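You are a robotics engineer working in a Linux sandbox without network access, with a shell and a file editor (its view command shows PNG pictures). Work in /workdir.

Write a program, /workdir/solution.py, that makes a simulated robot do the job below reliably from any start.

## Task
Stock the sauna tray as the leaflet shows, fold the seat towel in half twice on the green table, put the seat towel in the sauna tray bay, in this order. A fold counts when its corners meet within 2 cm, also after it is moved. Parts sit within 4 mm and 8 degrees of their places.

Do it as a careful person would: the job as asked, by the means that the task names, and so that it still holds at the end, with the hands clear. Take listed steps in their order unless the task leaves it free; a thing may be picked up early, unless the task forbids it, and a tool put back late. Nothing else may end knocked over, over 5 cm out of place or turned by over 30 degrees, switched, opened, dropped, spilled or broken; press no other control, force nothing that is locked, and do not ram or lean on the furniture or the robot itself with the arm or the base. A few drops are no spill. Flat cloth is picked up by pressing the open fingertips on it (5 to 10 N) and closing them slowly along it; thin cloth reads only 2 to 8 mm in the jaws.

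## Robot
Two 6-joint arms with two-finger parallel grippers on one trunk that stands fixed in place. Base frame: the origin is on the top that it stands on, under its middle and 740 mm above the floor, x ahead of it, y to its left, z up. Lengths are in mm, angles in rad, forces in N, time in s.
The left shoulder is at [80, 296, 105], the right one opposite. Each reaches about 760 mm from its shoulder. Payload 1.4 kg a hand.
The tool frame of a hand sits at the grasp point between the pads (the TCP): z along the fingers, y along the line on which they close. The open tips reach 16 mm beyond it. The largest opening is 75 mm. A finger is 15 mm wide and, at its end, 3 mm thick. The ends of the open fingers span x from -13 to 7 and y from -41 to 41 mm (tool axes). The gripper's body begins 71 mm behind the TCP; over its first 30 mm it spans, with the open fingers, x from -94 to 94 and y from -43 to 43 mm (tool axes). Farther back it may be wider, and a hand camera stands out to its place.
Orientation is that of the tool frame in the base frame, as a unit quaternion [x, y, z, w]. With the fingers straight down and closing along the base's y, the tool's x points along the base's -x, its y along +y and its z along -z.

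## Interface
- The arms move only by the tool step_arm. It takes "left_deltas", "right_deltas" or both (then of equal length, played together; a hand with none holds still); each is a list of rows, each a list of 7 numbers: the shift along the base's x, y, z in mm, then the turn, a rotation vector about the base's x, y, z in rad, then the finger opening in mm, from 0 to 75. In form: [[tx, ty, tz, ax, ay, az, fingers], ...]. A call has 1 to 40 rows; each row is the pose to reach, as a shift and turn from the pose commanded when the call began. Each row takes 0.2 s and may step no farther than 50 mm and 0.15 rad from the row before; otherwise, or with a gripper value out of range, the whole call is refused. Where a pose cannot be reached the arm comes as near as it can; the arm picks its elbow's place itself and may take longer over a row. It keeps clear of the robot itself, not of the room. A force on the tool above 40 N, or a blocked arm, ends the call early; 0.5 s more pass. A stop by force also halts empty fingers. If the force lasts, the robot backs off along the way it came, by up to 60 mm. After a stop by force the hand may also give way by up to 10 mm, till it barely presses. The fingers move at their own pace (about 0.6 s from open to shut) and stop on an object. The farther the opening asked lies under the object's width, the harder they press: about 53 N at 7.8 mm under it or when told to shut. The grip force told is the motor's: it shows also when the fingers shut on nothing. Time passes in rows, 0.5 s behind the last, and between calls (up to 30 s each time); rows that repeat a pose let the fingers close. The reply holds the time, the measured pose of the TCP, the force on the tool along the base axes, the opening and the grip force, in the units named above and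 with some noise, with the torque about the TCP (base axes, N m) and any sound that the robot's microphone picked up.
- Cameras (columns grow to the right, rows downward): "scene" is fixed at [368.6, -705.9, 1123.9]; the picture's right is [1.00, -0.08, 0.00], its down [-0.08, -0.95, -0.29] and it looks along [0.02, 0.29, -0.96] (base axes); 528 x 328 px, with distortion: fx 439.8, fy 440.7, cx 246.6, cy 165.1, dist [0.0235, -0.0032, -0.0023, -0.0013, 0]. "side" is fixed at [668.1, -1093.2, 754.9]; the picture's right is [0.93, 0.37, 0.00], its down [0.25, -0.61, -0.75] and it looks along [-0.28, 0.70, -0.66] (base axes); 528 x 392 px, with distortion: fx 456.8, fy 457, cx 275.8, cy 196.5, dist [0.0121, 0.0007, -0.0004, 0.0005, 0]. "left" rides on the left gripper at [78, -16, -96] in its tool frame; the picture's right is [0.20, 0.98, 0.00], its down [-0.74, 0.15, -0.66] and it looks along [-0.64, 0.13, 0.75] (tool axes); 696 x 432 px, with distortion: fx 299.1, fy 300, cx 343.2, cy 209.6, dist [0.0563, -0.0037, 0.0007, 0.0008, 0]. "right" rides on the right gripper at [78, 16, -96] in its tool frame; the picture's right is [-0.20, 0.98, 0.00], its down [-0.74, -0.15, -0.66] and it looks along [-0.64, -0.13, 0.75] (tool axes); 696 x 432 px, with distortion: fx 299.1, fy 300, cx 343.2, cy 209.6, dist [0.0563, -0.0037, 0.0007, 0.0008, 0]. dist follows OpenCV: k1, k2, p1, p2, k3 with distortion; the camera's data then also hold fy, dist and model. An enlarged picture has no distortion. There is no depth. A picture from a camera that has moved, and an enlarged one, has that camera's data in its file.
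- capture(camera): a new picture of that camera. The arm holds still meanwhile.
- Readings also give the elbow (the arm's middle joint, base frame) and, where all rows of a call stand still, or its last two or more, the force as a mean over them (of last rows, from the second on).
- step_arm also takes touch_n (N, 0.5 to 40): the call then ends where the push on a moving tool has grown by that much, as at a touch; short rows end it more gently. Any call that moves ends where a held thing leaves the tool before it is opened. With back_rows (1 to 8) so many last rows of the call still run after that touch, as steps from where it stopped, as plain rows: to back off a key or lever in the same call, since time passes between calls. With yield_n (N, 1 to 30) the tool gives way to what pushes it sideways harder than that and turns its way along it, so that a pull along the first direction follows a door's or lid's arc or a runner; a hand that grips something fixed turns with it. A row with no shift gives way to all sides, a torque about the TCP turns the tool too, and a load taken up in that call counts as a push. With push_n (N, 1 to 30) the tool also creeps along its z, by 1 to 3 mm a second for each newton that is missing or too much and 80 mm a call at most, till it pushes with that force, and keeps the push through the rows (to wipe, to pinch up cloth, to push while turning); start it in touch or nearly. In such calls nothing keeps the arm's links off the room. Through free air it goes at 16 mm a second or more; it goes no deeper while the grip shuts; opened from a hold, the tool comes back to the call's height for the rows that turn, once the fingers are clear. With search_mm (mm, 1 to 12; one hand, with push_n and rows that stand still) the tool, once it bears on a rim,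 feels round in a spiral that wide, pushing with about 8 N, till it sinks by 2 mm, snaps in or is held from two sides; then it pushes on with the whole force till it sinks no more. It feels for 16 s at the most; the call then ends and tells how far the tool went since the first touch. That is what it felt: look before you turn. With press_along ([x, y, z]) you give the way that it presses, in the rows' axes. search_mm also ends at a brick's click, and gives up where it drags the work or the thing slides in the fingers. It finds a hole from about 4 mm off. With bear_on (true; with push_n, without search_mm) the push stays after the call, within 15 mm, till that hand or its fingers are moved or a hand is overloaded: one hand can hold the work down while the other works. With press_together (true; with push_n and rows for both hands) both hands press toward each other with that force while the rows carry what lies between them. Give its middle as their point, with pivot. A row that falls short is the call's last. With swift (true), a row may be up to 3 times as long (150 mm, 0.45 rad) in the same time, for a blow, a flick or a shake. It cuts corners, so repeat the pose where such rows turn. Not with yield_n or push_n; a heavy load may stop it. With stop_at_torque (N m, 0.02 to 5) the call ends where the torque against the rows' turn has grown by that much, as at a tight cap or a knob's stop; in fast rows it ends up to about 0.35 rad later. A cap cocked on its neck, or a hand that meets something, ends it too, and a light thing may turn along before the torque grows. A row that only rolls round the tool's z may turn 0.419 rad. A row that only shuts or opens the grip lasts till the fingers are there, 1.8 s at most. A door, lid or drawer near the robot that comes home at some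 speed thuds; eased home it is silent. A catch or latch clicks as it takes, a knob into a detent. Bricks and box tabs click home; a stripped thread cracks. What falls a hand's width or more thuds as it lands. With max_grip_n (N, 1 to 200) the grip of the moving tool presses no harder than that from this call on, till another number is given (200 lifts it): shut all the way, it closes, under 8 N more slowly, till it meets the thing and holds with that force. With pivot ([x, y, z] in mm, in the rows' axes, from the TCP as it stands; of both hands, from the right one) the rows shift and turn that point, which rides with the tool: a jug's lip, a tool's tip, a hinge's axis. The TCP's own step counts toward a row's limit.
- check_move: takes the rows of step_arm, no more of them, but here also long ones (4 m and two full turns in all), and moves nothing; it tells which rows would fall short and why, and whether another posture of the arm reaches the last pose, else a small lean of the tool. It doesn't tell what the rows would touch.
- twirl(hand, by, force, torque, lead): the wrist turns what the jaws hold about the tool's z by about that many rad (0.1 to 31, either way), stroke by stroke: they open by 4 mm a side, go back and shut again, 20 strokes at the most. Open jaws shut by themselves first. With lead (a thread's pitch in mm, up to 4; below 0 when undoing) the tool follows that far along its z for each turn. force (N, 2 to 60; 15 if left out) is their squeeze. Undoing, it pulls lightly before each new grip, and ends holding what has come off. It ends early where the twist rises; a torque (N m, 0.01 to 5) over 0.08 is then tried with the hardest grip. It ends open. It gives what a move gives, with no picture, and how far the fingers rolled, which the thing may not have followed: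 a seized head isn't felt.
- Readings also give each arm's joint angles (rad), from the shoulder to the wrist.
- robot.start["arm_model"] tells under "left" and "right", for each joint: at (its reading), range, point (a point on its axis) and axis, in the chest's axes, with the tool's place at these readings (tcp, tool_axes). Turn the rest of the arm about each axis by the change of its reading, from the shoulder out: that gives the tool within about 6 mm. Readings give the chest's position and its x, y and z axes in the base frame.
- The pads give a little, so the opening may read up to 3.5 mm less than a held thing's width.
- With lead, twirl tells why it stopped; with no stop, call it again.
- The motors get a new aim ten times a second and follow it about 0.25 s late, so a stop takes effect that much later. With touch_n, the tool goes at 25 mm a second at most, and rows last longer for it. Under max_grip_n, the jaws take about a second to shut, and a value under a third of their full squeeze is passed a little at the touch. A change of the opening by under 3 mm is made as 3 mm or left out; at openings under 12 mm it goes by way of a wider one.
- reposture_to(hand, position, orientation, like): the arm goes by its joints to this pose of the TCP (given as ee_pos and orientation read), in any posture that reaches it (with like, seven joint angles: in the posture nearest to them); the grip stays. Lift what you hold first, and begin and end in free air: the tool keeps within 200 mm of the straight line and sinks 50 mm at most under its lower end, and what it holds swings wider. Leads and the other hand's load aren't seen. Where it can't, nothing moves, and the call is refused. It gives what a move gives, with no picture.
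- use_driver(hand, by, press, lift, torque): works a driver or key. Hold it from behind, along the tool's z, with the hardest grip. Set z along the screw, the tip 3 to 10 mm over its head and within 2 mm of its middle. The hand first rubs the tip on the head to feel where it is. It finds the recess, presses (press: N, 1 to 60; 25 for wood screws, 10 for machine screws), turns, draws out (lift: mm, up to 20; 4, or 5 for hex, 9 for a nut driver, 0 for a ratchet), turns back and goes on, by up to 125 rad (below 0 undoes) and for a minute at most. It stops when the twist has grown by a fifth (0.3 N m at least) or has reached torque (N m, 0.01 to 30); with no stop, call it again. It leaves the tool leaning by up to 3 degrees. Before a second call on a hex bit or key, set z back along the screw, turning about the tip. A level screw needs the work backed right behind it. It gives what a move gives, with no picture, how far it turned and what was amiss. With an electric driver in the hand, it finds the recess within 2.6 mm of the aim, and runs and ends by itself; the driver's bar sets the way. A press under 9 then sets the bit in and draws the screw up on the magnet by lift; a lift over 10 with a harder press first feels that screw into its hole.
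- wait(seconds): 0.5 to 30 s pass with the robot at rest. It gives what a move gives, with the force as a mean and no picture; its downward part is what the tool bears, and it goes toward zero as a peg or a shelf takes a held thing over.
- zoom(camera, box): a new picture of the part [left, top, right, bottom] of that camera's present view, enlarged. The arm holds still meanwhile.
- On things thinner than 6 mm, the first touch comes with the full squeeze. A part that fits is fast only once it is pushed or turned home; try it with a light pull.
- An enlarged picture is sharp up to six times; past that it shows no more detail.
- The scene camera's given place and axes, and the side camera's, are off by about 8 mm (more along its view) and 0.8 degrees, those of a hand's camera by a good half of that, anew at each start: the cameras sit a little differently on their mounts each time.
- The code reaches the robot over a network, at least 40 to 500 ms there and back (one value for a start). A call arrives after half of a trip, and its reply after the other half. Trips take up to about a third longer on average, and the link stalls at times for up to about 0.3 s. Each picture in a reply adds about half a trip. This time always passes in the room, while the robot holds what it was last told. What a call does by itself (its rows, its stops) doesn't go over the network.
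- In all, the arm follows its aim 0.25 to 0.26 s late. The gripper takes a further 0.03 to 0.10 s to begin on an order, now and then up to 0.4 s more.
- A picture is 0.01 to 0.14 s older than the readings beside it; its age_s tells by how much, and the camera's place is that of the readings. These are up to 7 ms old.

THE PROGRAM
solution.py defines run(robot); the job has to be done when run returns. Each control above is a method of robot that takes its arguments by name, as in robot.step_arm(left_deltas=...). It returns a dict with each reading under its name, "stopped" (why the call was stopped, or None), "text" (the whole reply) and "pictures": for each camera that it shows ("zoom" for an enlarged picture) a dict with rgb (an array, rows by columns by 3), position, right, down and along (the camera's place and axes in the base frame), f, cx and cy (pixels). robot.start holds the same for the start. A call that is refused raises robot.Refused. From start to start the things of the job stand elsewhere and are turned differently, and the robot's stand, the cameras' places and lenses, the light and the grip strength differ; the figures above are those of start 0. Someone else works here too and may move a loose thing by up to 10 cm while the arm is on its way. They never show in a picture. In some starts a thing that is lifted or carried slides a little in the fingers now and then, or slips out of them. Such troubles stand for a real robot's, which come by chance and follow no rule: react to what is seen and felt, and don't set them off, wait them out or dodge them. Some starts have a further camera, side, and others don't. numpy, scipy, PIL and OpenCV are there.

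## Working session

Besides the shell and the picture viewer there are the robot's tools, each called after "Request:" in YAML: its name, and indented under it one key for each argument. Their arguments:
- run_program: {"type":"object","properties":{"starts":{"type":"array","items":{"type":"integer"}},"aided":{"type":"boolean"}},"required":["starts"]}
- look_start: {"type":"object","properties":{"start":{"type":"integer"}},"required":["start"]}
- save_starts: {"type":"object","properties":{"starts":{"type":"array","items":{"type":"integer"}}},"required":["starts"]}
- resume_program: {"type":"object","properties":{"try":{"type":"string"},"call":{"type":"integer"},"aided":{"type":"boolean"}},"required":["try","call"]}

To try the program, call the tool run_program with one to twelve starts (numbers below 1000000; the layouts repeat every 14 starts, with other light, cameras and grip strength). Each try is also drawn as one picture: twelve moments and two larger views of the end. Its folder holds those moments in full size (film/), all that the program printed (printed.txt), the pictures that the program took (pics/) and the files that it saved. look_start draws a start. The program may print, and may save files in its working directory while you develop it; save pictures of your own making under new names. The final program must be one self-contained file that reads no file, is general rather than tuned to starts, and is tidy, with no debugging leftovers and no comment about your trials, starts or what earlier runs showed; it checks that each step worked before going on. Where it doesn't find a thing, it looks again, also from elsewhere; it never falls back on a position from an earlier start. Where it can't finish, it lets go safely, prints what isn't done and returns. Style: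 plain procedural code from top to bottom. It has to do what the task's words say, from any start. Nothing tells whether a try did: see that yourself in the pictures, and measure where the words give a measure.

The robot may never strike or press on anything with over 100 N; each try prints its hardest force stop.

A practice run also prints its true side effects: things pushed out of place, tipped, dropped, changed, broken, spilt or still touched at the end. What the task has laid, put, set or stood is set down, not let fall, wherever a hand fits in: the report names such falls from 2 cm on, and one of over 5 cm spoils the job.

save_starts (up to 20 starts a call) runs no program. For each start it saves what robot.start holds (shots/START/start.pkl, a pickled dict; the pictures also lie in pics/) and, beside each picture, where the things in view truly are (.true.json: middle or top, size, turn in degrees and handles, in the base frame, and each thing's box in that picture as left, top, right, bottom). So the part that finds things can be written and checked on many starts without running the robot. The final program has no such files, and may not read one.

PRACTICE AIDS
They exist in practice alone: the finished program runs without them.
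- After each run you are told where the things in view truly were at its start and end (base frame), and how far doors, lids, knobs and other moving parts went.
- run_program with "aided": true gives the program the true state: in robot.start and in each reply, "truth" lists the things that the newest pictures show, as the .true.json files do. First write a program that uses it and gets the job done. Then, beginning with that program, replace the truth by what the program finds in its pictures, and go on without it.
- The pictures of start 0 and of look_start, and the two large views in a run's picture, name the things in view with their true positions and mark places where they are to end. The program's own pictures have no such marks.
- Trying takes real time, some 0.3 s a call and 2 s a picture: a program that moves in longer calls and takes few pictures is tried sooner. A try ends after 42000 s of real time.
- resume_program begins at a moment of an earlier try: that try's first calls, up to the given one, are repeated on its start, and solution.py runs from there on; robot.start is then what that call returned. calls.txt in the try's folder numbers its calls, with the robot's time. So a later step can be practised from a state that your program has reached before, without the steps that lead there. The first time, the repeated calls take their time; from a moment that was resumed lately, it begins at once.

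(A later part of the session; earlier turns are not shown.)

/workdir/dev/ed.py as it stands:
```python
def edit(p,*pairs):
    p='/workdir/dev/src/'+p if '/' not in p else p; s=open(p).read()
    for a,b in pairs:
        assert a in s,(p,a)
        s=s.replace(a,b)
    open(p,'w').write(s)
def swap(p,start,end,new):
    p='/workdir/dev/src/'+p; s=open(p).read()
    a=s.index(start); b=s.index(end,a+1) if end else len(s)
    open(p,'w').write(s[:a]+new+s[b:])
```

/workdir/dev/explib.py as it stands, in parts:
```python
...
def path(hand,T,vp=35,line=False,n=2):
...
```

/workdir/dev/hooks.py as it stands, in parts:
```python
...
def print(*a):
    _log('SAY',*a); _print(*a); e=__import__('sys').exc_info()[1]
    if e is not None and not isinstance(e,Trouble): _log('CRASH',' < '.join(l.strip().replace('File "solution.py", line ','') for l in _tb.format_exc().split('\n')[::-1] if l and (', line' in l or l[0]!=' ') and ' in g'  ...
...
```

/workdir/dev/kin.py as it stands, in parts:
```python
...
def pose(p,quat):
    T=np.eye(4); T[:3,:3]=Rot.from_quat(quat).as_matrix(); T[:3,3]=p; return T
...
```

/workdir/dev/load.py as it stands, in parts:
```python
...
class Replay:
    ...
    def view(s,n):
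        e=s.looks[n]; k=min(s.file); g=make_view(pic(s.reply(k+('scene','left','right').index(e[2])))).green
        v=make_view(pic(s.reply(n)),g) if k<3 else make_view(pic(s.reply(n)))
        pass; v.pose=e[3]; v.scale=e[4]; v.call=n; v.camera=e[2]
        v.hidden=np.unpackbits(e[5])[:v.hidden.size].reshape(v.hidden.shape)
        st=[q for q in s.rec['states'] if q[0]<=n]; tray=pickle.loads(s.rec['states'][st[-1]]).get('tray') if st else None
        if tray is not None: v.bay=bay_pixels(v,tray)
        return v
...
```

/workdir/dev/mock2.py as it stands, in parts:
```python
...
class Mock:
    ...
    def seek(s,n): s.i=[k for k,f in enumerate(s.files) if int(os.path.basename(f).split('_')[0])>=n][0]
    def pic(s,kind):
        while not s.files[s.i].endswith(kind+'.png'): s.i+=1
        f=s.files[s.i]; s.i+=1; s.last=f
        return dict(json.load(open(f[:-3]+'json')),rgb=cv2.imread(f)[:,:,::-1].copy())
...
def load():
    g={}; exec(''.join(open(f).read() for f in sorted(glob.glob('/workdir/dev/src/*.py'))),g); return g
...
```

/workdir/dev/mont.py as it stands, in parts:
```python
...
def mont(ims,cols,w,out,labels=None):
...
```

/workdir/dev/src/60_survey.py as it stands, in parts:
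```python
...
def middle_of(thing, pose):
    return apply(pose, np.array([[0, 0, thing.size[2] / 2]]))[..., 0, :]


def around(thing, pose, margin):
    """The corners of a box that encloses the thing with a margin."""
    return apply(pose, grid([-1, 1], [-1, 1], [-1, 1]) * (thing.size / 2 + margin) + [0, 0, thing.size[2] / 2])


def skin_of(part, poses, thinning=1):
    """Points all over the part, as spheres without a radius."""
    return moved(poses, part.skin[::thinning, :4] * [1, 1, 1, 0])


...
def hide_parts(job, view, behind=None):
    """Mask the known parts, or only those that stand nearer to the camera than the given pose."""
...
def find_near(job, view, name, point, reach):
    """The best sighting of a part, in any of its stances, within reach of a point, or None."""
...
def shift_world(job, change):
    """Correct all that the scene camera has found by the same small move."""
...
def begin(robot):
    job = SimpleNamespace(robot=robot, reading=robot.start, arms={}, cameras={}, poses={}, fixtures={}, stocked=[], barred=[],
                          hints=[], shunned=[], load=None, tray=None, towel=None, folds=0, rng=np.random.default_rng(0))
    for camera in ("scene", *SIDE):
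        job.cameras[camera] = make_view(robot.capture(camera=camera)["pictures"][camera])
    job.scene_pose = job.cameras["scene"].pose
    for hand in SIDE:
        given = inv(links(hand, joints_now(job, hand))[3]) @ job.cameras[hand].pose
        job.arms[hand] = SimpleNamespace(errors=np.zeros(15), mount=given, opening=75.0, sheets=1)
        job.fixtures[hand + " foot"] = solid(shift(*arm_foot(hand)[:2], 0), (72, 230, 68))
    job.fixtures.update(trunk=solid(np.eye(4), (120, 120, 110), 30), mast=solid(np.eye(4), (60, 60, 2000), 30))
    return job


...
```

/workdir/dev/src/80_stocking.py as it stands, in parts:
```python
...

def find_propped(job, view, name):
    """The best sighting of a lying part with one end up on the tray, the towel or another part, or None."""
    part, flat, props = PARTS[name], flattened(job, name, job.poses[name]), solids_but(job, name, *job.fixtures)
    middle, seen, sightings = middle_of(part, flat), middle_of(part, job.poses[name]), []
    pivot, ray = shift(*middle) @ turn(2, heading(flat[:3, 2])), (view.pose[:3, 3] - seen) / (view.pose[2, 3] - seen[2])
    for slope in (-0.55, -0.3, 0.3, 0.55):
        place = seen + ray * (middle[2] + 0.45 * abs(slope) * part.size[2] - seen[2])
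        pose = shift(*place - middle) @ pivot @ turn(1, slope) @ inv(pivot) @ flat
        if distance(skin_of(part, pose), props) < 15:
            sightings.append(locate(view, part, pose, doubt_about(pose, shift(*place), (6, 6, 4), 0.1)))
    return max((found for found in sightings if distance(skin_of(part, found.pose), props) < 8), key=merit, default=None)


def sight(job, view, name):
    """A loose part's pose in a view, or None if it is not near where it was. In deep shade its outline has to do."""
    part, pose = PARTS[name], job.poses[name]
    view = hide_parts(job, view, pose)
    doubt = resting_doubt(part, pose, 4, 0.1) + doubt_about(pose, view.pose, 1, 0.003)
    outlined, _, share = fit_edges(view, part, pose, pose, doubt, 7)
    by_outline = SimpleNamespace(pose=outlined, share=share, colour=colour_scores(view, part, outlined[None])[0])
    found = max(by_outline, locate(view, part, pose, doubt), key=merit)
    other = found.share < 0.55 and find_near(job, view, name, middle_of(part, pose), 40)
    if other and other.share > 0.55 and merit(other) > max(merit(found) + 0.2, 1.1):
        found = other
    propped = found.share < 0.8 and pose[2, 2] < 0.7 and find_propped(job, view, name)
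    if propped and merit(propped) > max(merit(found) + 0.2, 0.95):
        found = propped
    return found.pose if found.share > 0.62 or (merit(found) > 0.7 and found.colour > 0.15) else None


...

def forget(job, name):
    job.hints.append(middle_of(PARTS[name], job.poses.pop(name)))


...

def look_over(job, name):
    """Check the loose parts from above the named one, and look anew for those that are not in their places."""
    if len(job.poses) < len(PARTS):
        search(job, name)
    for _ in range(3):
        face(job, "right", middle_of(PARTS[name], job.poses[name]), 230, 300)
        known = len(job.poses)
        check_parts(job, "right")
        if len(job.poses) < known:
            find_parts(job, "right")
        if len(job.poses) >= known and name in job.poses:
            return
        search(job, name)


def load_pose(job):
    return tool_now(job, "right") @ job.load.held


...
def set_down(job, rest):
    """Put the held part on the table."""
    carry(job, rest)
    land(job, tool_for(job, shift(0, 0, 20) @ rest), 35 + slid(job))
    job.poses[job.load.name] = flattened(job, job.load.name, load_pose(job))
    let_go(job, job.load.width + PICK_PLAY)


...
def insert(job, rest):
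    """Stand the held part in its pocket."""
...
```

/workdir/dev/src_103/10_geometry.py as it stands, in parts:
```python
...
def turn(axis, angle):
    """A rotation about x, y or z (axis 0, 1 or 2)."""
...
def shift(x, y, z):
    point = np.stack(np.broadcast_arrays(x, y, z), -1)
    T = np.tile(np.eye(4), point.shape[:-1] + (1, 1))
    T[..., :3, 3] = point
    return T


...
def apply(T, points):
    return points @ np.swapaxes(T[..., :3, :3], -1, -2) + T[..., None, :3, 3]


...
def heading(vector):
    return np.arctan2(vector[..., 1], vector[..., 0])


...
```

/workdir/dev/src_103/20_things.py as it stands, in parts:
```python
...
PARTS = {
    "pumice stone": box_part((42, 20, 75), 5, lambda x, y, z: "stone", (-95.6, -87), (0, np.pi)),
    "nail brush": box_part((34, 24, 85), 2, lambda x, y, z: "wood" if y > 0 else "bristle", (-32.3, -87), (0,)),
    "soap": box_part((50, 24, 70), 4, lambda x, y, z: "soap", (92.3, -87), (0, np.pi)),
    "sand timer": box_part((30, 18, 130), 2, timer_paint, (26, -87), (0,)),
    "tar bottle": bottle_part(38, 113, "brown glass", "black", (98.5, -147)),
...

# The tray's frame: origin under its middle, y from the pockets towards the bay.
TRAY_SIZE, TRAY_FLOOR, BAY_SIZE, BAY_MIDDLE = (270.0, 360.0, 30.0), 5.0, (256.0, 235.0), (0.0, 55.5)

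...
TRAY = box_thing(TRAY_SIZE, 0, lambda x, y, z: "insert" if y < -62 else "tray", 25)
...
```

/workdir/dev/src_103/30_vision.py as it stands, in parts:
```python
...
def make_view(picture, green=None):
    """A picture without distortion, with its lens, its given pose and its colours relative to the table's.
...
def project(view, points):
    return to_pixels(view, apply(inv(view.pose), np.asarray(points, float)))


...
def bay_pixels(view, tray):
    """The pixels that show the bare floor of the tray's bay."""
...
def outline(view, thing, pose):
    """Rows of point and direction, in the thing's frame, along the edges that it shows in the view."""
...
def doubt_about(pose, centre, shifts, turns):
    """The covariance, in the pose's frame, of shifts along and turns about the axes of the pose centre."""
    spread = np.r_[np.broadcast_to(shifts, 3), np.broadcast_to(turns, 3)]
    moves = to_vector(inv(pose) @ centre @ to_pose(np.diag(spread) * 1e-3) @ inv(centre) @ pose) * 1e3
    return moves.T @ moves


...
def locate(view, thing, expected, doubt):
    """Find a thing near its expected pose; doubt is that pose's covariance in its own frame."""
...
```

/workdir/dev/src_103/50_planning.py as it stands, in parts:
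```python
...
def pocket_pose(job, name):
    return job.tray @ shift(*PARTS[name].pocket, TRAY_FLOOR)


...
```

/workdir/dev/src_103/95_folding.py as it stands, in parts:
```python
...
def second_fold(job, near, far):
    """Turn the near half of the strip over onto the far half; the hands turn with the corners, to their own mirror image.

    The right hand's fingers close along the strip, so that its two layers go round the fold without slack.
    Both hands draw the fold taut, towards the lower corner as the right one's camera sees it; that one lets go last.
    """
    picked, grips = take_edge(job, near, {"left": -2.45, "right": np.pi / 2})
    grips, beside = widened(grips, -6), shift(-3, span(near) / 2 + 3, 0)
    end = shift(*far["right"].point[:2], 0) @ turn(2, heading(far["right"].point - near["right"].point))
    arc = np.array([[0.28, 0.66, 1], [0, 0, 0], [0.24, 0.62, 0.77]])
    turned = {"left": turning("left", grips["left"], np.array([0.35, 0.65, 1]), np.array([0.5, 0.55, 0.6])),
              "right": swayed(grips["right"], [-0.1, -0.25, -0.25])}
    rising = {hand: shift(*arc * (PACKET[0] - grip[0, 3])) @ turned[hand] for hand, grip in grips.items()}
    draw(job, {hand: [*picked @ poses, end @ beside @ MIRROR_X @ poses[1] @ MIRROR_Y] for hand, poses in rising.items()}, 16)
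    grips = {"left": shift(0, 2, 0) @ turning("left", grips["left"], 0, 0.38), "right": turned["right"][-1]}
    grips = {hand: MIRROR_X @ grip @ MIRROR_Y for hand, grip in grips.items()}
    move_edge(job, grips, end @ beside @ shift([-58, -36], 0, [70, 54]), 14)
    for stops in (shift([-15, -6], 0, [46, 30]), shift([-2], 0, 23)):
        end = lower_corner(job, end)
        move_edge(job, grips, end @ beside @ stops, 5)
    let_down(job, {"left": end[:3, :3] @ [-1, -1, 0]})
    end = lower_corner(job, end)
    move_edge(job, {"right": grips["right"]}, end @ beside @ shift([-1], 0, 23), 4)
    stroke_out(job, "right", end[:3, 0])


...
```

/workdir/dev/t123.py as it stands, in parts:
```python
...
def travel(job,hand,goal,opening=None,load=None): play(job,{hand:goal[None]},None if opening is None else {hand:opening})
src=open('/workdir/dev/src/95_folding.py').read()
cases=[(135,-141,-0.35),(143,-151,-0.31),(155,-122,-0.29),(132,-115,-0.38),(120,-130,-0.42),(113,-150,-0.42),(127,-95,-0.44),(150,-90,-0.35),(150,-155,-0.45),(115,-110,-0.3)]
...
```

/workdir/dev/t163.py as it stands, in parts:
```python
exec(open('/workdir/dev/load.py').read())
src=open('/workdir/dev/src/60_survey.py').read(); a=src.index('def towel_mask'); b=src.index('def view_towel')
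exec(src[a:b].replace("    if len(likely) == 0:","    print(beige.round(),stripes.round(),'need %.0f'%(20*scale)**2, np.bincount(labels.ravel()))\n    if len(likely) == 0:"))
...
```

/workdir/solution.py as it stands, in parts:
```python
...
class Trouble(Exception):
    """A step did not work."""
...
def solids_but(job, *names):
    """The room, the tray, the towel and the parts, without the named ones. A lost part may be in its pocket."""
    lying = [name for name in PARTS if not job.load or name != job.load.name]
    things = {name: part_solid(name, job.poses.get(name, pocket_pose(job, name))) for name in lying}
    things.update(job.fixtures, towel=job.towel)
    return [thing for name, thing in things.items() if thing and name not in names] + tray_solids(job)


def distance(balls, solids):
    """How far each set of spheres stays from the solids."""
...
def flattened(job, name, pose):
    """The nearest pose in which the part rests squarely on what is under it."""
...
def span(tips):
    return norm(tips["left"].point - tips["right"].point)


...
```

View /workdir/runs/104_start335/film.png

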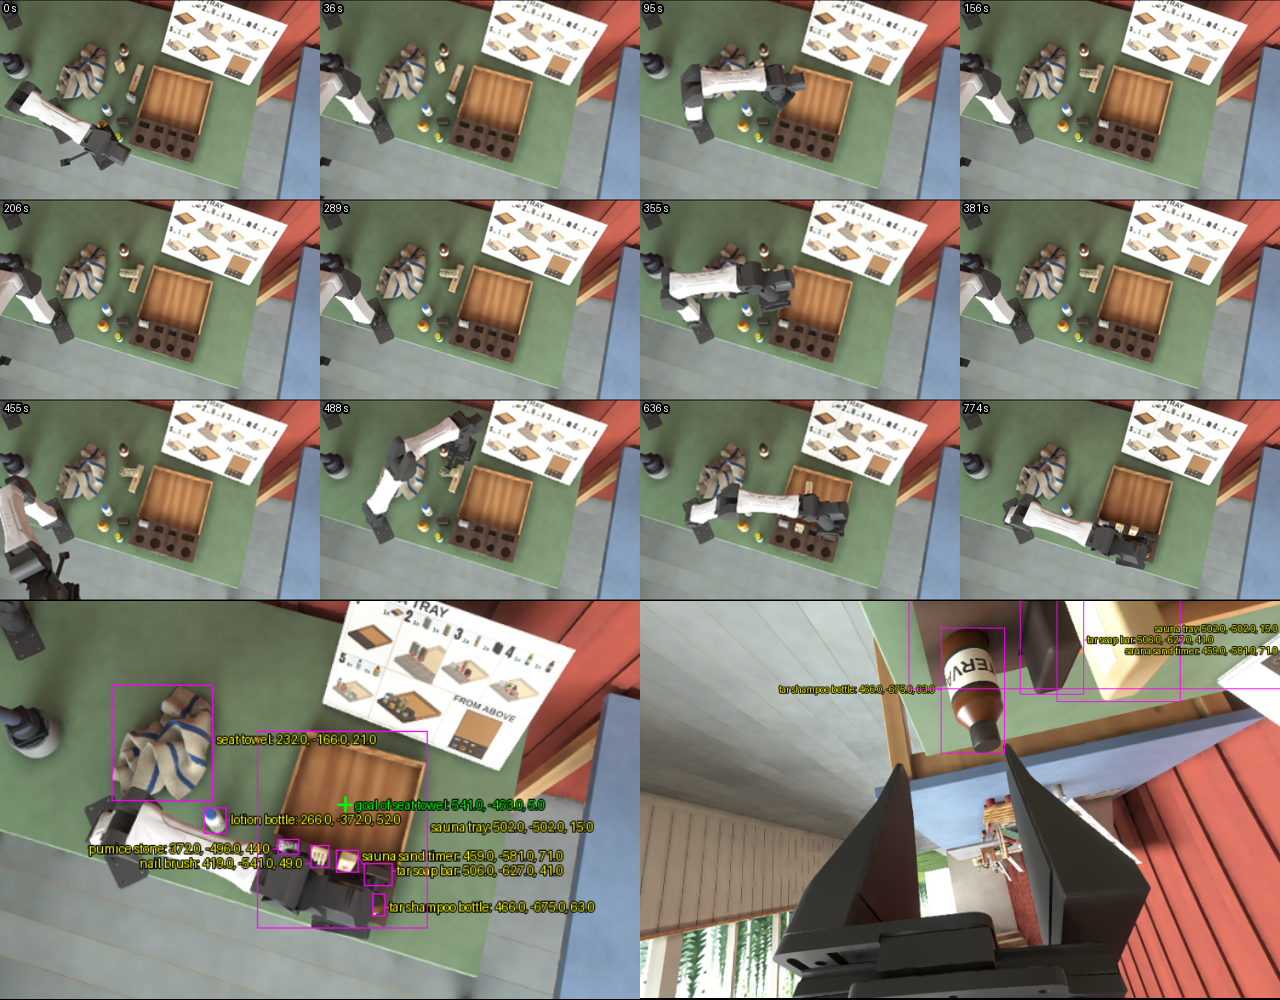

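```bash
cd /workdir/dev && cat > t191.py <<'E'
import sys,time; sys.path.insert(0,'/workdir/dev')
from mock2 import *; from mont import mont
g=load(); globals().update(g)
run='104_start335'
job=pickle.load(open('/workdir/tmp/j335.pkl','rb')); r=job.robot=Mock(run)
shift_world(job, shift(502,-502,0)@turn(2,-np.pi/4)@inv(job.tray))
for n in list(PARTS)[:1]: job.stocked.append(n); job.poses[n]=pocket_pose(job,n)
name='nail brush'; part=PARTS[name]; del job.poses[name]
def show(p): return None if p is None else '%s up %s h %.0f'%(middle_of(part,p).round(0), p[2,:3].round(2), np.degrees(heading(p[:3,2])))
ims=[]
def draw(v,p):
    im=np.uint8(v.rgb[:,:,::-1]).copy()
    if p is not None:
        for u in project(v,apply(p,outline(v,part,p)[:,:3])): cv2.circle(im,tuple(np.int32(u+.5)),0,(0,0,255),-1)
    ims.append(im)
best=[]
for n in (132,133,134):
    r.seek(n); v=make_view(r.pic('zoom'),job.cameras['scene'].green); v.pose=job.scene_pose; v.scale=v.lens[0,0]/1150; v.bay=bay_pixels(v,job.tray)
    f=find_near(job,hide_parts(job,v),name,np.array([424,-257,20.]),24)
    if f: print('scene flat',show(f.pose),f.share,f.colour); best.append(f); draw(v,f.pose)
first=max(best,key=merit).pose
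fp=g['find_propped']
def fp2(*a):
    o=fp(*a); print('   propped',o and (show(o.pose),round(float(o.share),2),round(float(o.colour),2))); return o
g['find_propped']=fp2
lo=g['locate']
def lo2(v,t,*a):
    o=lo(v,t,*a)
    if t is part: print('      loc',show(o.pose),'%.2f %.2f'%(o.share,o.colour))
    return o
g['locate']=lo2
for pair in [(137,139),(171,174),(205,207)]:
    job.poses[name]=first
    for n in pair:
        r.seek(n); v=make_view(r.pic('right'),job.cameras['right'].green)
        v.hidden[330:]=1
        vv=hide_parts(job,v)
        t=locate(vv,TRAY,job.tray,doubt_about(job.tray,v.pose,6,0.04))
        if n==pair[0]: corr=inv(v.pose)@job.tray@inv(t.pose)@v.pose
        v.pose=v.pose@corr; v.bay=bay_pixels(v,job.tray)
        t0=time.time(); p=sight(job,v,name)
        print(n,round(t.share,2),show(p), p is not None and norm(around(part,p,0)-around(part,job.poses[name],0),axis=1).max().round(),round(time.time()-t0,1))
        draw(v,p)
        if p is not None: job.poses[name]=p
mont(ims[:12],3,660,'/workdir/tmp/m.png')
E
python t191.py
```

```text
scene flat [ 425. -258.   17.] up [-1. -0.  0.] h 147 0.7318370379590257 0.5281104991390083
scene flat [ 427. -258.   12.] up [-0. -1.  0.] h 148 0.8859299348339675 0.6979345009635612
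      loc [ 421. -260.   11.] up [-0. -1.  0.] h 144 0.57 0.58
      loc [ 410. -259.   32.] up [ 0.08 -0.88  0.47] h 151 0.65 0.60
      loc [ 417. -262.   24.] up [ 0.04 -0.96  0.29] h 148 0.62 0.59
      loc [ 420. -263.   24.] up [-0.03 -0.96 -0.26] h 141 0.74 0.62
      loc [ 415. -262.   34.] up [ 0.04 -0.87 -0.49] h 138 0.59 0.65
   propped ('[ 420. -263.   24.] up [-0.03 -0.96 -0.26] h 141', 0.74, 0.62)
137 0.44 [ 425. -264.   12.] up [-0. -1. -0.] h 144 9.0 0.5
      loc [ 421. -258.   11.] up [-0. -1.  0.] h 140 0.38 0.32
      loc [ 401. -244.   31.] up [ 0.08 -0.88  0.46] h 145 0.45 0.46
      loc [ 414. -253.   20.] up [ 0.01 -0.97  0.23] h 141 0.58 0.38
      loc [ 418. -258.   29.] up [ 0.   -0.95 -0.3 ] h 140 0.70 0.54
   propped ('[ 418. -258.   29.] up [ 0.   -0.95 -0.3 ] h 140', 0.7, 0.54)
139 0.46 [ 418. -258.   29.] up [ 0.   -0.95 -0.3 ] h 140 33.0 0.4
      loc [ 434. -247.   13.] up [ 0. -1. -0.] h 146 0.57 0.59
      loc [ 423. -252.   34.] up [ 0.16 -0.87  0.46] h 158 0.51 0.62
      loc [ 430. -252.   26.] up [ 0.05 -0.96  0.27] h 153 0.63 0.56
      loc [ 425. -248.   24.] up [ 0.1  -0.96 -0.25] h 141 0.47 0.57
      loc [ 427. -254.   36.] up [ 0.1  -0.87 -0.48] h 136 0.48 0.54
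   propped ('[ 430. -252.   26.] up [ 0.05 -0.96  0.27] h 153', 0.63, 0.56)
171 0.39 [ 434. -247.   13.] up [ 0. -1. -0.] h 146 14.0 0.4
      loc [ 427. -254.   13.] up [ 0. -1.  0.] h 154 0.21 0.31
      loc [ 419. -224.   17.] up [ 1.  0. -0.] h 64 0.13 0.46
      loc [ 423. -231.   17.] up [ 1. -0.  0.] h -135 0.35 0.38
      loc [ 420. -225.   17.] up [ 1. -0.  0.] h -150 0.09 0.40
      loc [ 475. -213.   12.] up [0. 1. 0.] h 167 0.06 0.43
      loc [ 474. -216.   12.] up [0. 1. 0.] h -17 0.08 0.42
      loc [ 427. -232.   12.] up [0. 1. 0.] h -120 0.23 0.42
      loc [ 434. -208.   43.] up [-0.  0.  1.] h -50 0.03 0.37
      loc [ 408. -250.   43.] up [ 0. -0.  1.] h 35 0.31 0.49
      loc [ 403. -215.   43.] up [-0.  0.  1.] h -48 0.05 0.35
      loc [ 426. -234.   12.] up [ 0. -1.  0.] h 46 0.43 0.42
      loc [ 426. -234.   12.] up [-0. -1. -0.] h -134 0.43 0.42
      loc [ 421. -230.   12.] up [-0. -1. -0.] h -120 0.17 0.41
      loc [ 419. -224.   17.] up [-1.  0.  0.] h -116 0.13 0.46
      loc [ 422. -230.   17.] up [-1.  0.  0.] h -134 0.27 0.46
      loc [ 418. -229.   17.] up [-1. -0. -0.] h -108 0.11 0.44
      loc [ 413. -246.   32.] up [ 0.06 -0.86  0.51] h 148 0.38 0.45
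      loc [ 420. -258.   22.] up [ 0.05 -0.96  0.29] h 143 0.66 0.32
      loc [ 423. -263.   29.] up [ 0.01 -0.94 -0.34] h 141 0.48 0.45
   propped ('[ 420. -258.   22.] up [ 0.05 -0.96  0.29] h 143', 0.66, 0.32)
174 0.28 [ 420. -258.   22.] up [ 0.05 -0.96  0.29] h 143 28.0 1.5
      loc [ 429. -256.   12.] up [ 0. -1.  0.] h 140 0.28 0.34
      loc [ 429. -244.   17.] up [ 1. -0. -0.] h -176 0.14 0.41
      loc [ 435. -240.   17.] up [ 1.  0. -0.] h 29 0.08 0.42
      loc [ 445. -239.   17.] up [ 1. -0. -0.] h -163 0.16 0.43
      loc [ 446. -240.   12.] up [0. 1. 0.] h -133 0.19 0.37
      loc [ 444. -235.   12.] up [-0.  1.  0.] h -118 0.17 0.37
      loc [ 444. -234.   12.] up [ 0.  1. -0.] h 62 0.17 0.37
      loc [ 413. -246.   43.] up [0. 0. 1.] h 157 0.27 0.33
      loc [ 403. -242.   42.] up [ 0. -0.  1.] h 121 0.18 0.40
      loc [ 411. -241.   42.] up [-0.  0.  1.] h -74 0.11 0.41
      loc [ 426. -252.   12.] up [-0. -1. -0.] h 138 0.30 0.41
      loc [ 444. -235.   12.] up [-0. -1. -0.] h -134 0.42 0.44
      loc [ 417. -244.   12.] up [ 0. -1.  0.] h -43 0.31 0.39
      loc [ 438. -233.   17.] up [-1.  0. -0.] h -119 0.18 0.40
      loc [ 443. -233.   17.] up [-1. -0. -0.] h -139 0.21 0.41
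      loc [ 428. -228.   17.] up [-1.  0.  0.] h -106 0.13 0.40
      loc [ 425. -262.   34.] up [ 0.17 -0.81  0.56] h 150 0.54 0.37
      loc [ 432. -264.   27.] up [ 0.03 -0.92  0.4 ] h 146 0.64 0.34
      loc [ 439. -269.   27.] up [-0.   -0.96 -0.28] h 135 0.68 0.55
   propped ('[ 439. -269.   27.] up [-0.   -0.96 -0.28] h 135', 0.68, 0.55)
205 0.23 [ 439. -269.   27.] up [-0.   -0.96 -0.28] h 135 36.0 1.5
      loc [ 426. -270.   27.] up [-0.   -0.96 -0.28] h 136 0.51 0.57
      loc [ 399. -253.   17.] up [1. 0. 0.] h -33 0.09 0.41
      loc [ 407. -239.   17.] up [ 1.  0. -0.] h 179 0.05 0.37
      loc [ 402. -251.   17.] up [ 1.  0. -0.] h -51 0.23 0.41
      loc [ 470. -229.   12.] up [-0.  1.  0.] h 166 0.02 0.38
      loc [ 470. -226.   12.] up [-0.  1.  0.] h -22 0.06 0.36
      loc [ 429. -238.   12.] up [-0.  1.  0.] h 42 0.37 0.37
      loc [ 399. -239.   43.] up [ 0. -0.  1.] h -73 0.15 0.44
      loc [ 400. -237.   43.] up [-0.  0.  1.] h -151 0.05 0.37
      loc [ 398. -245.   42.] up [ 0. -0.  1.] h -106 0.13 0.34
      loc [ 423. -229.   17.] up [-1.  0. -0.] h -123 0.13 0.38
      loc [ 416. -235.   17.] up [-1.  0.  0.] h -104 0.14 0.37
      loc [ 407. -239.   17.] up [-1.  0.  0.] h -1 0.05 0.37
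      loc [ 407. -253.   12.] up [-0. -1.  0.] h -45 0.24 0.40
      loc [ 407. -253.   12.] up [ 0. -1. -0.] h 135 0.24 0.40
      loc [ 407. -245.   12.] up [ 0. -1.  0.] h -60 0.15 0.36
      loc [ 424. -262.   29.] up [ 0.01 -0.91  0.42] h 135 0.46 0.26
      loc [ 436. -282.   24.] up [-0.   -0.99  0.16] h 135 0.56 0.32
      loc [ 426. -272.   23.] up [-0.01 -0.96 -0.28] h 135 0.65 0.53
      loc [ 423. -268.   33.] up [-0.01 -0.85 -0.52] h 136 0.51 0.53
   propped ('[ 426. -272.   23.] up [-0.01 -0.96 -0.28] h 135', 0.65, 0.53)
207 0.23 [ 426. -270.   27.] up [-0.   -0.96 -0.28] h 136 13.0 1.6
```

View /workdir/tmp/m.png

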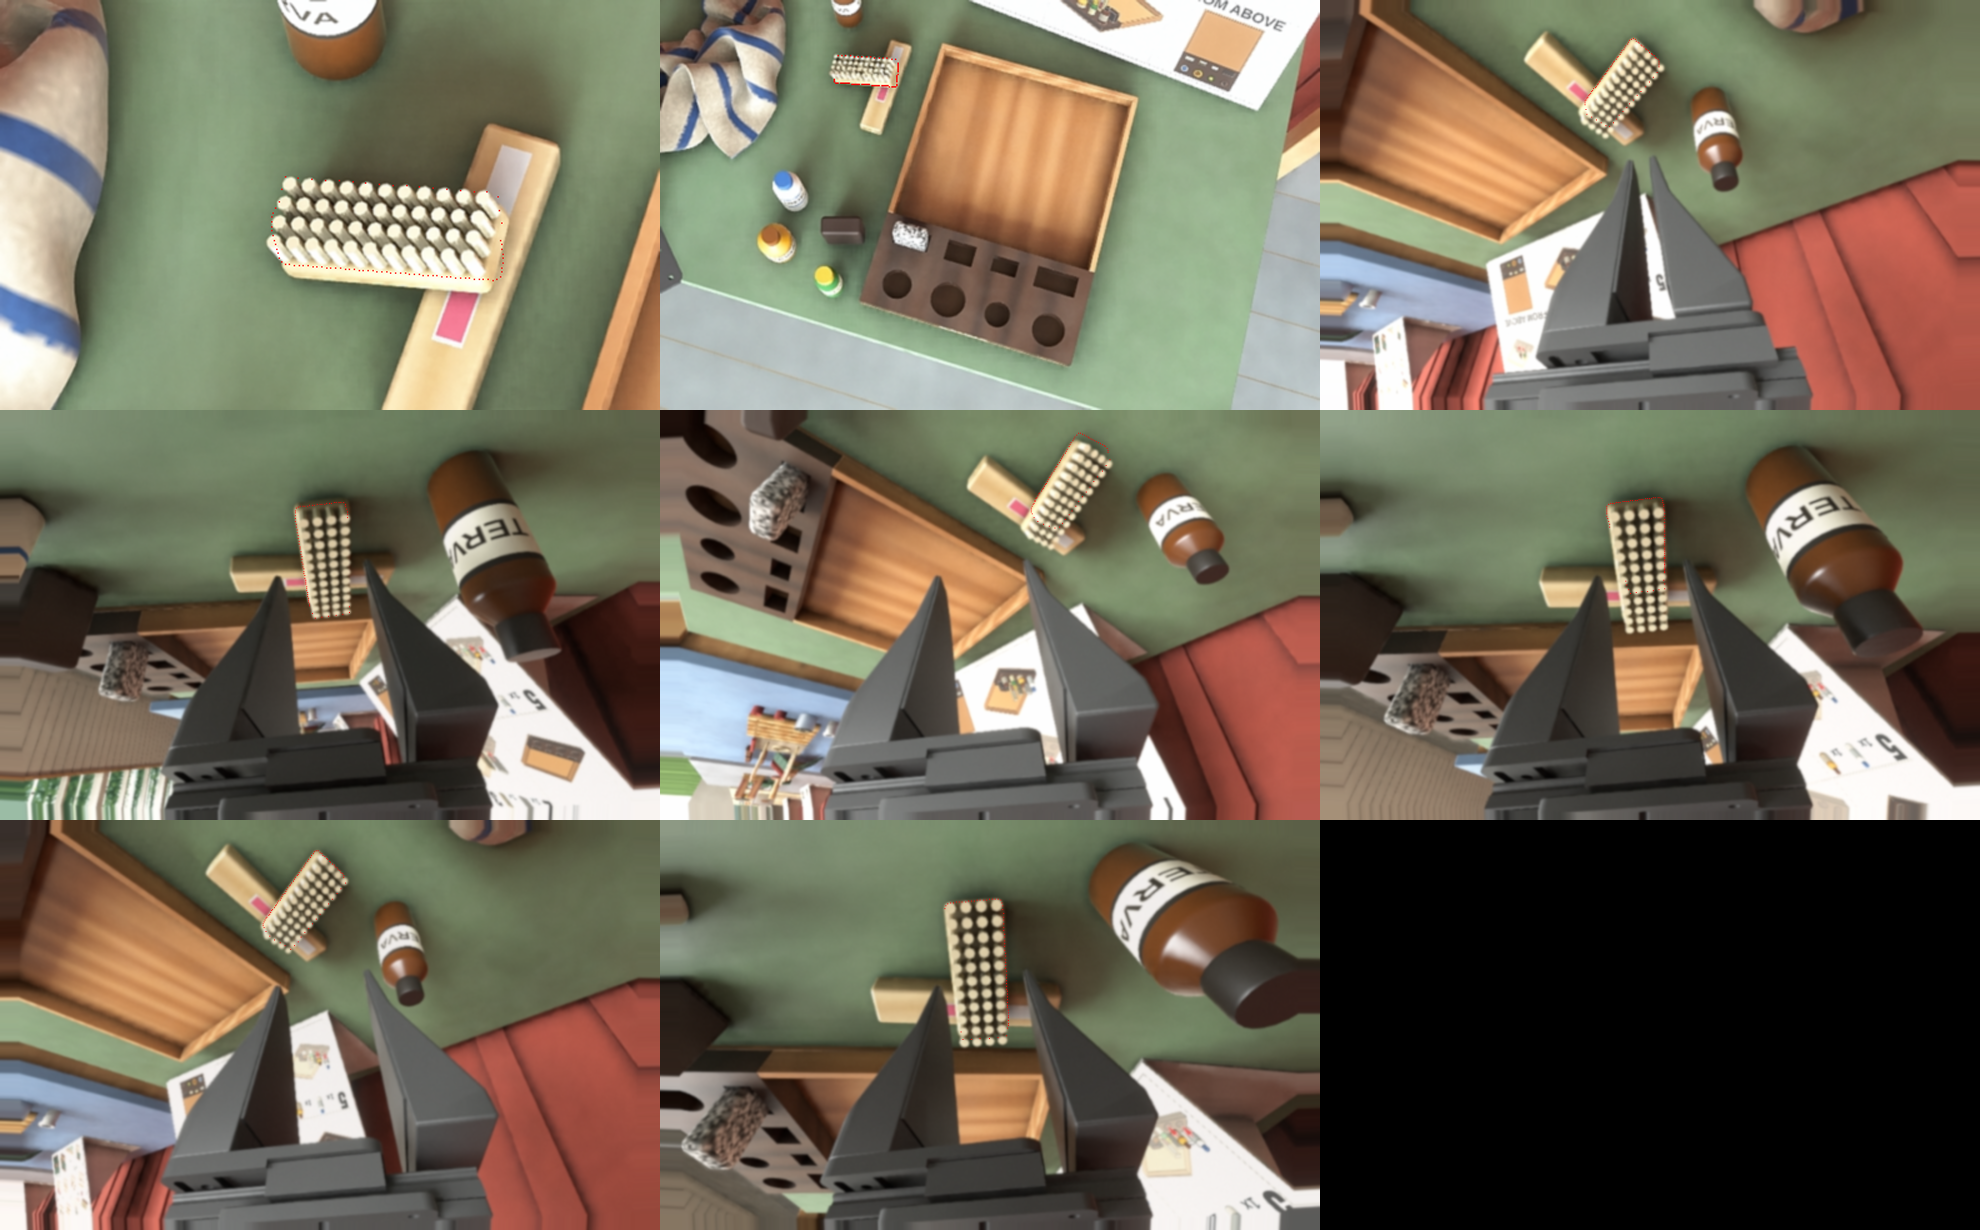

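```bash
cd /workdir/dev && python - <<'E'
from ed import *
swap('80_stocking.py','def find_propped(job, view, name):','def sight(job, view, name):','''def find_propped(job, view, name):
    """The best sighting of a lying part with one end up on the tray, the towel or another part, or None."""
    part, flat, sightings = PARTS[name], flattened(job, name, job.poses[name]), []
    props, hard = solids_but(job, name, *job.fixtures), solids_but(job, name, "towel")
    middle, seen = middle_of(part, flat), middle_of(part, job.poses[name])
    pivot, ray = shift(*middle) @ turn(2, heading(flat[:3, 2])), (view.pose[:3, 3] - seen) / (view.pose[2, 3] - seen[2])
    for slope in (-0.55, -0.3, 0.3, 0.55):
        place = seen + ray * (middle[2] + 0.45 * abs(slope) * part.size[2] - seen[2])
        pose = shift(*place - middle) @ pivot @ turn(1, slope) @ inv(pivot) @ flat
        if distance(skin_of(part, pose), props) < 15:
            found = locate(view, part, pose, doubt_about(pose, shift(*place), (6, 6, 4), 0.1))
            if distance(skin_of(part, found.pose), props) < 8 and distance(skin_of(part, found.pose), hard) > -7:
                sightings.append(found)
    return max(sightings, key=merit, default=None)


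''')
edit('80_stocking.py',('''        forget(job, name)
        raise Trouble(f"the {name} is no longer where it was")
''','''        if pose is not None and 0.1 < abs(pose[2, 2]) < 0.9:
            job.poses[name] = pose
        else:
            forget(job, name)
        raise Trouble(f"the {name} is no longer where it was")
'''),
('''def load_pose(job):''','''def note_feet(job):
    """Where a part whose ends look alike has toppled, take for its foot the end nearer to where the foot last was."""
    for name in job.poses.keys() & ENDS_ALIKE:
        pose = job.poses[name]
        if pose[2, 2] < 0.7 and name in job.feet:
            ends = pose, pose @ shift(0, 0, PARTS[name].size[2]) @ turn(1, np.pi)
            job.poses[name] = min(ends, key=lambda end: norm(end[:3, 3] - job.feet[name]))
        job.feet[name] = job.poses[name][:3, 3]


def load_pose(job):'''),
('''    job.poses[job.load.name] = flattened(job, job.load.name, load_pose(job))
''','''    pose = flattened(job, job.load.name, load_pose(job))
    job.poses[job.load.name], job.feet[job.load.name] = pose, pose[:3, 3]
'''),
('''                look_over(job, name)
            if name not in job.stocked:
''','''                look_over(job, name)
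            if name not in job.stocked:
                note_feet(job)
'''))
edit('60_survey.py',('''poses={}, fixtures={}, stocked=[], barred=[],
                          hints=[], shunned''','''poses={}, feet={}, fixtures={}, stocked=[],
                          barred=[], hints=[], shunned'''))
edit('20_things.py',('''
# The tray's frame''','''ENDS_ALIKE = {"pumice stone", "nail brush", "soap"}

# The tray's frame'''))
edit('95_folding.py',('shift(-3, span(near) / 2 + 3, 0)','shift(-4, span(near) / 2 + 2, 0)'))
E
cat >> t191.py <<'E'
job.feet={name:np.array([399,-223,0.])}; note_feet(job); print('FEET',show(job.poses[name]),job.feet)
job.poses[name]=first; job.feet={name:np.array([399,-223,0.])}; note_feet(job); print('FEET',show(job.poses[name]))
E
python t191.py | grep -v "  loc" & python t190.py | grep -v propped; wait; cd /workdir; cat dev/src/*.py > solution.py; cd dev; python names.py; cp ../solution.py final_105.py; rm -rf src_105; cp -r src src_105
```

```text
scene flat [ 425. -258.   17.] up [-1. -0.  0.] h 147 0.7318370379590257 0.5281104991390083
scene flat [ 427. -258.   12.] up [-0. -1.  0.] h 148 0.8859299348339675 0.6979345009635612
   propped ('[ 420. -263.   24.] up [-0.03 -0.96 -0.26] h 141', 0.74, 0.62)
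137 0.44 [ 425. -264.   12.] up [-0. -1. -0.] h 144 9.0 0.7
   propped ('[ 418. -258.   29.] up [ 0.   -0.95 -0.3 ] h 140', 0.7, 0.54)
139 0.46 [ 418. -258.   29.] up [ 0.   -0.95 -0.3 ] h 140 33.0 0.4
   propped ('[ 423. -252.   34.] up [ 0.16 -0.87  0.46] h 158', 0.51, 0.62)
171 0.39 [ 434. -247.   13.] up [ 0. -1. -0.] h 146 14.0 0.7
   propped ('[ 423. -263.   29.] up [ 0.01 -0.94 -0.34] h 141', 0.48, 0.45)
174 0.28 None False 2.3
   propped ('[ 439. -269.   27.] up [-0.   -0.96 -0.28] h 135', 0.68, 0.55)
205 0.23 [ 439. -269.   27.] up [-0.   -0.96 -0.28] h 135 36.0 1.8
   propped ('[ 426. -272.   23.] up [-0.01 -0.96 -0.28] h 135', 0.65, 0.53)
207 0.23 [ 426. -270.   27.] up [-0.   -0.96 -0.28] h 136 13.0 2.0
FEET [ 426. -270.   27.] up [ 0.   -0.96  0.28] h -44 {'nail brush': array([ 396.69327521, -241.70338663,   14.86803794]), 'pumice stone': array([ 372.88230176, -495.91888168,    5.        ]), 'soap': array([ 3.0178202e+02, -4.4777028e+02, -8.3592170e-02])}
FEET [ 427. -258.   12.] up [ 0. -1. -0.] h -32
scene flat (array([ 603., -550.,   24.]), np.float64(-0.0), np.float64(-32.0)) 0.5765613864890775 0.6150937968907562
266 0.8 (array([ 595., -550.,   44.]), np.float64(18.0), np.float64(-37.0)) 42.0 0.9
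269 0.39 None False 1.1
296 0.49 (array([ 597., -555.,   43.]), np.float64(17.0), np.float64(-38.0)) 40.0 1.1
299 0.34 (array([ 588., -554.,   41.]), np.float64(17.0), np.float64(-40.0)) 10.0 0.9
326 0.8 (array([ 595., -550.,   44.]), np.float64(18.0), np.float64(-37.0)) 41.0 0.8
329 0.8 (array([ 598., -555.,   43.]), np.float64(18.0), np.float64(-38.0)) 7.0 0.9
390 0.7 (array([ 597., -551.,   45.]), np.float64(16.0), np.float64(-37.0)) 38.0 0.8
393 0.76 (array([ 597., -554.,   43.]), np.float64(16.0), np.float64(-38.0)) 5.0 0.9
544 0.79 (array([ 598., -552.,   44.]), np.float64(16.0), np.float64(-37.0)) 38.0 0.9
547 0.46 None False 0.7
574 0.81 (array([ 598., -552.,   44.]), np.float64(16.0), np.float64(-37.0)) 38.0 0.7
576 0.46 (array([ 590., -560.,   44.]), np.float64(16.0), np.float64(-37.0)) 12.0 0.3
unused ['run'] twice ['i'] lines 2743
```

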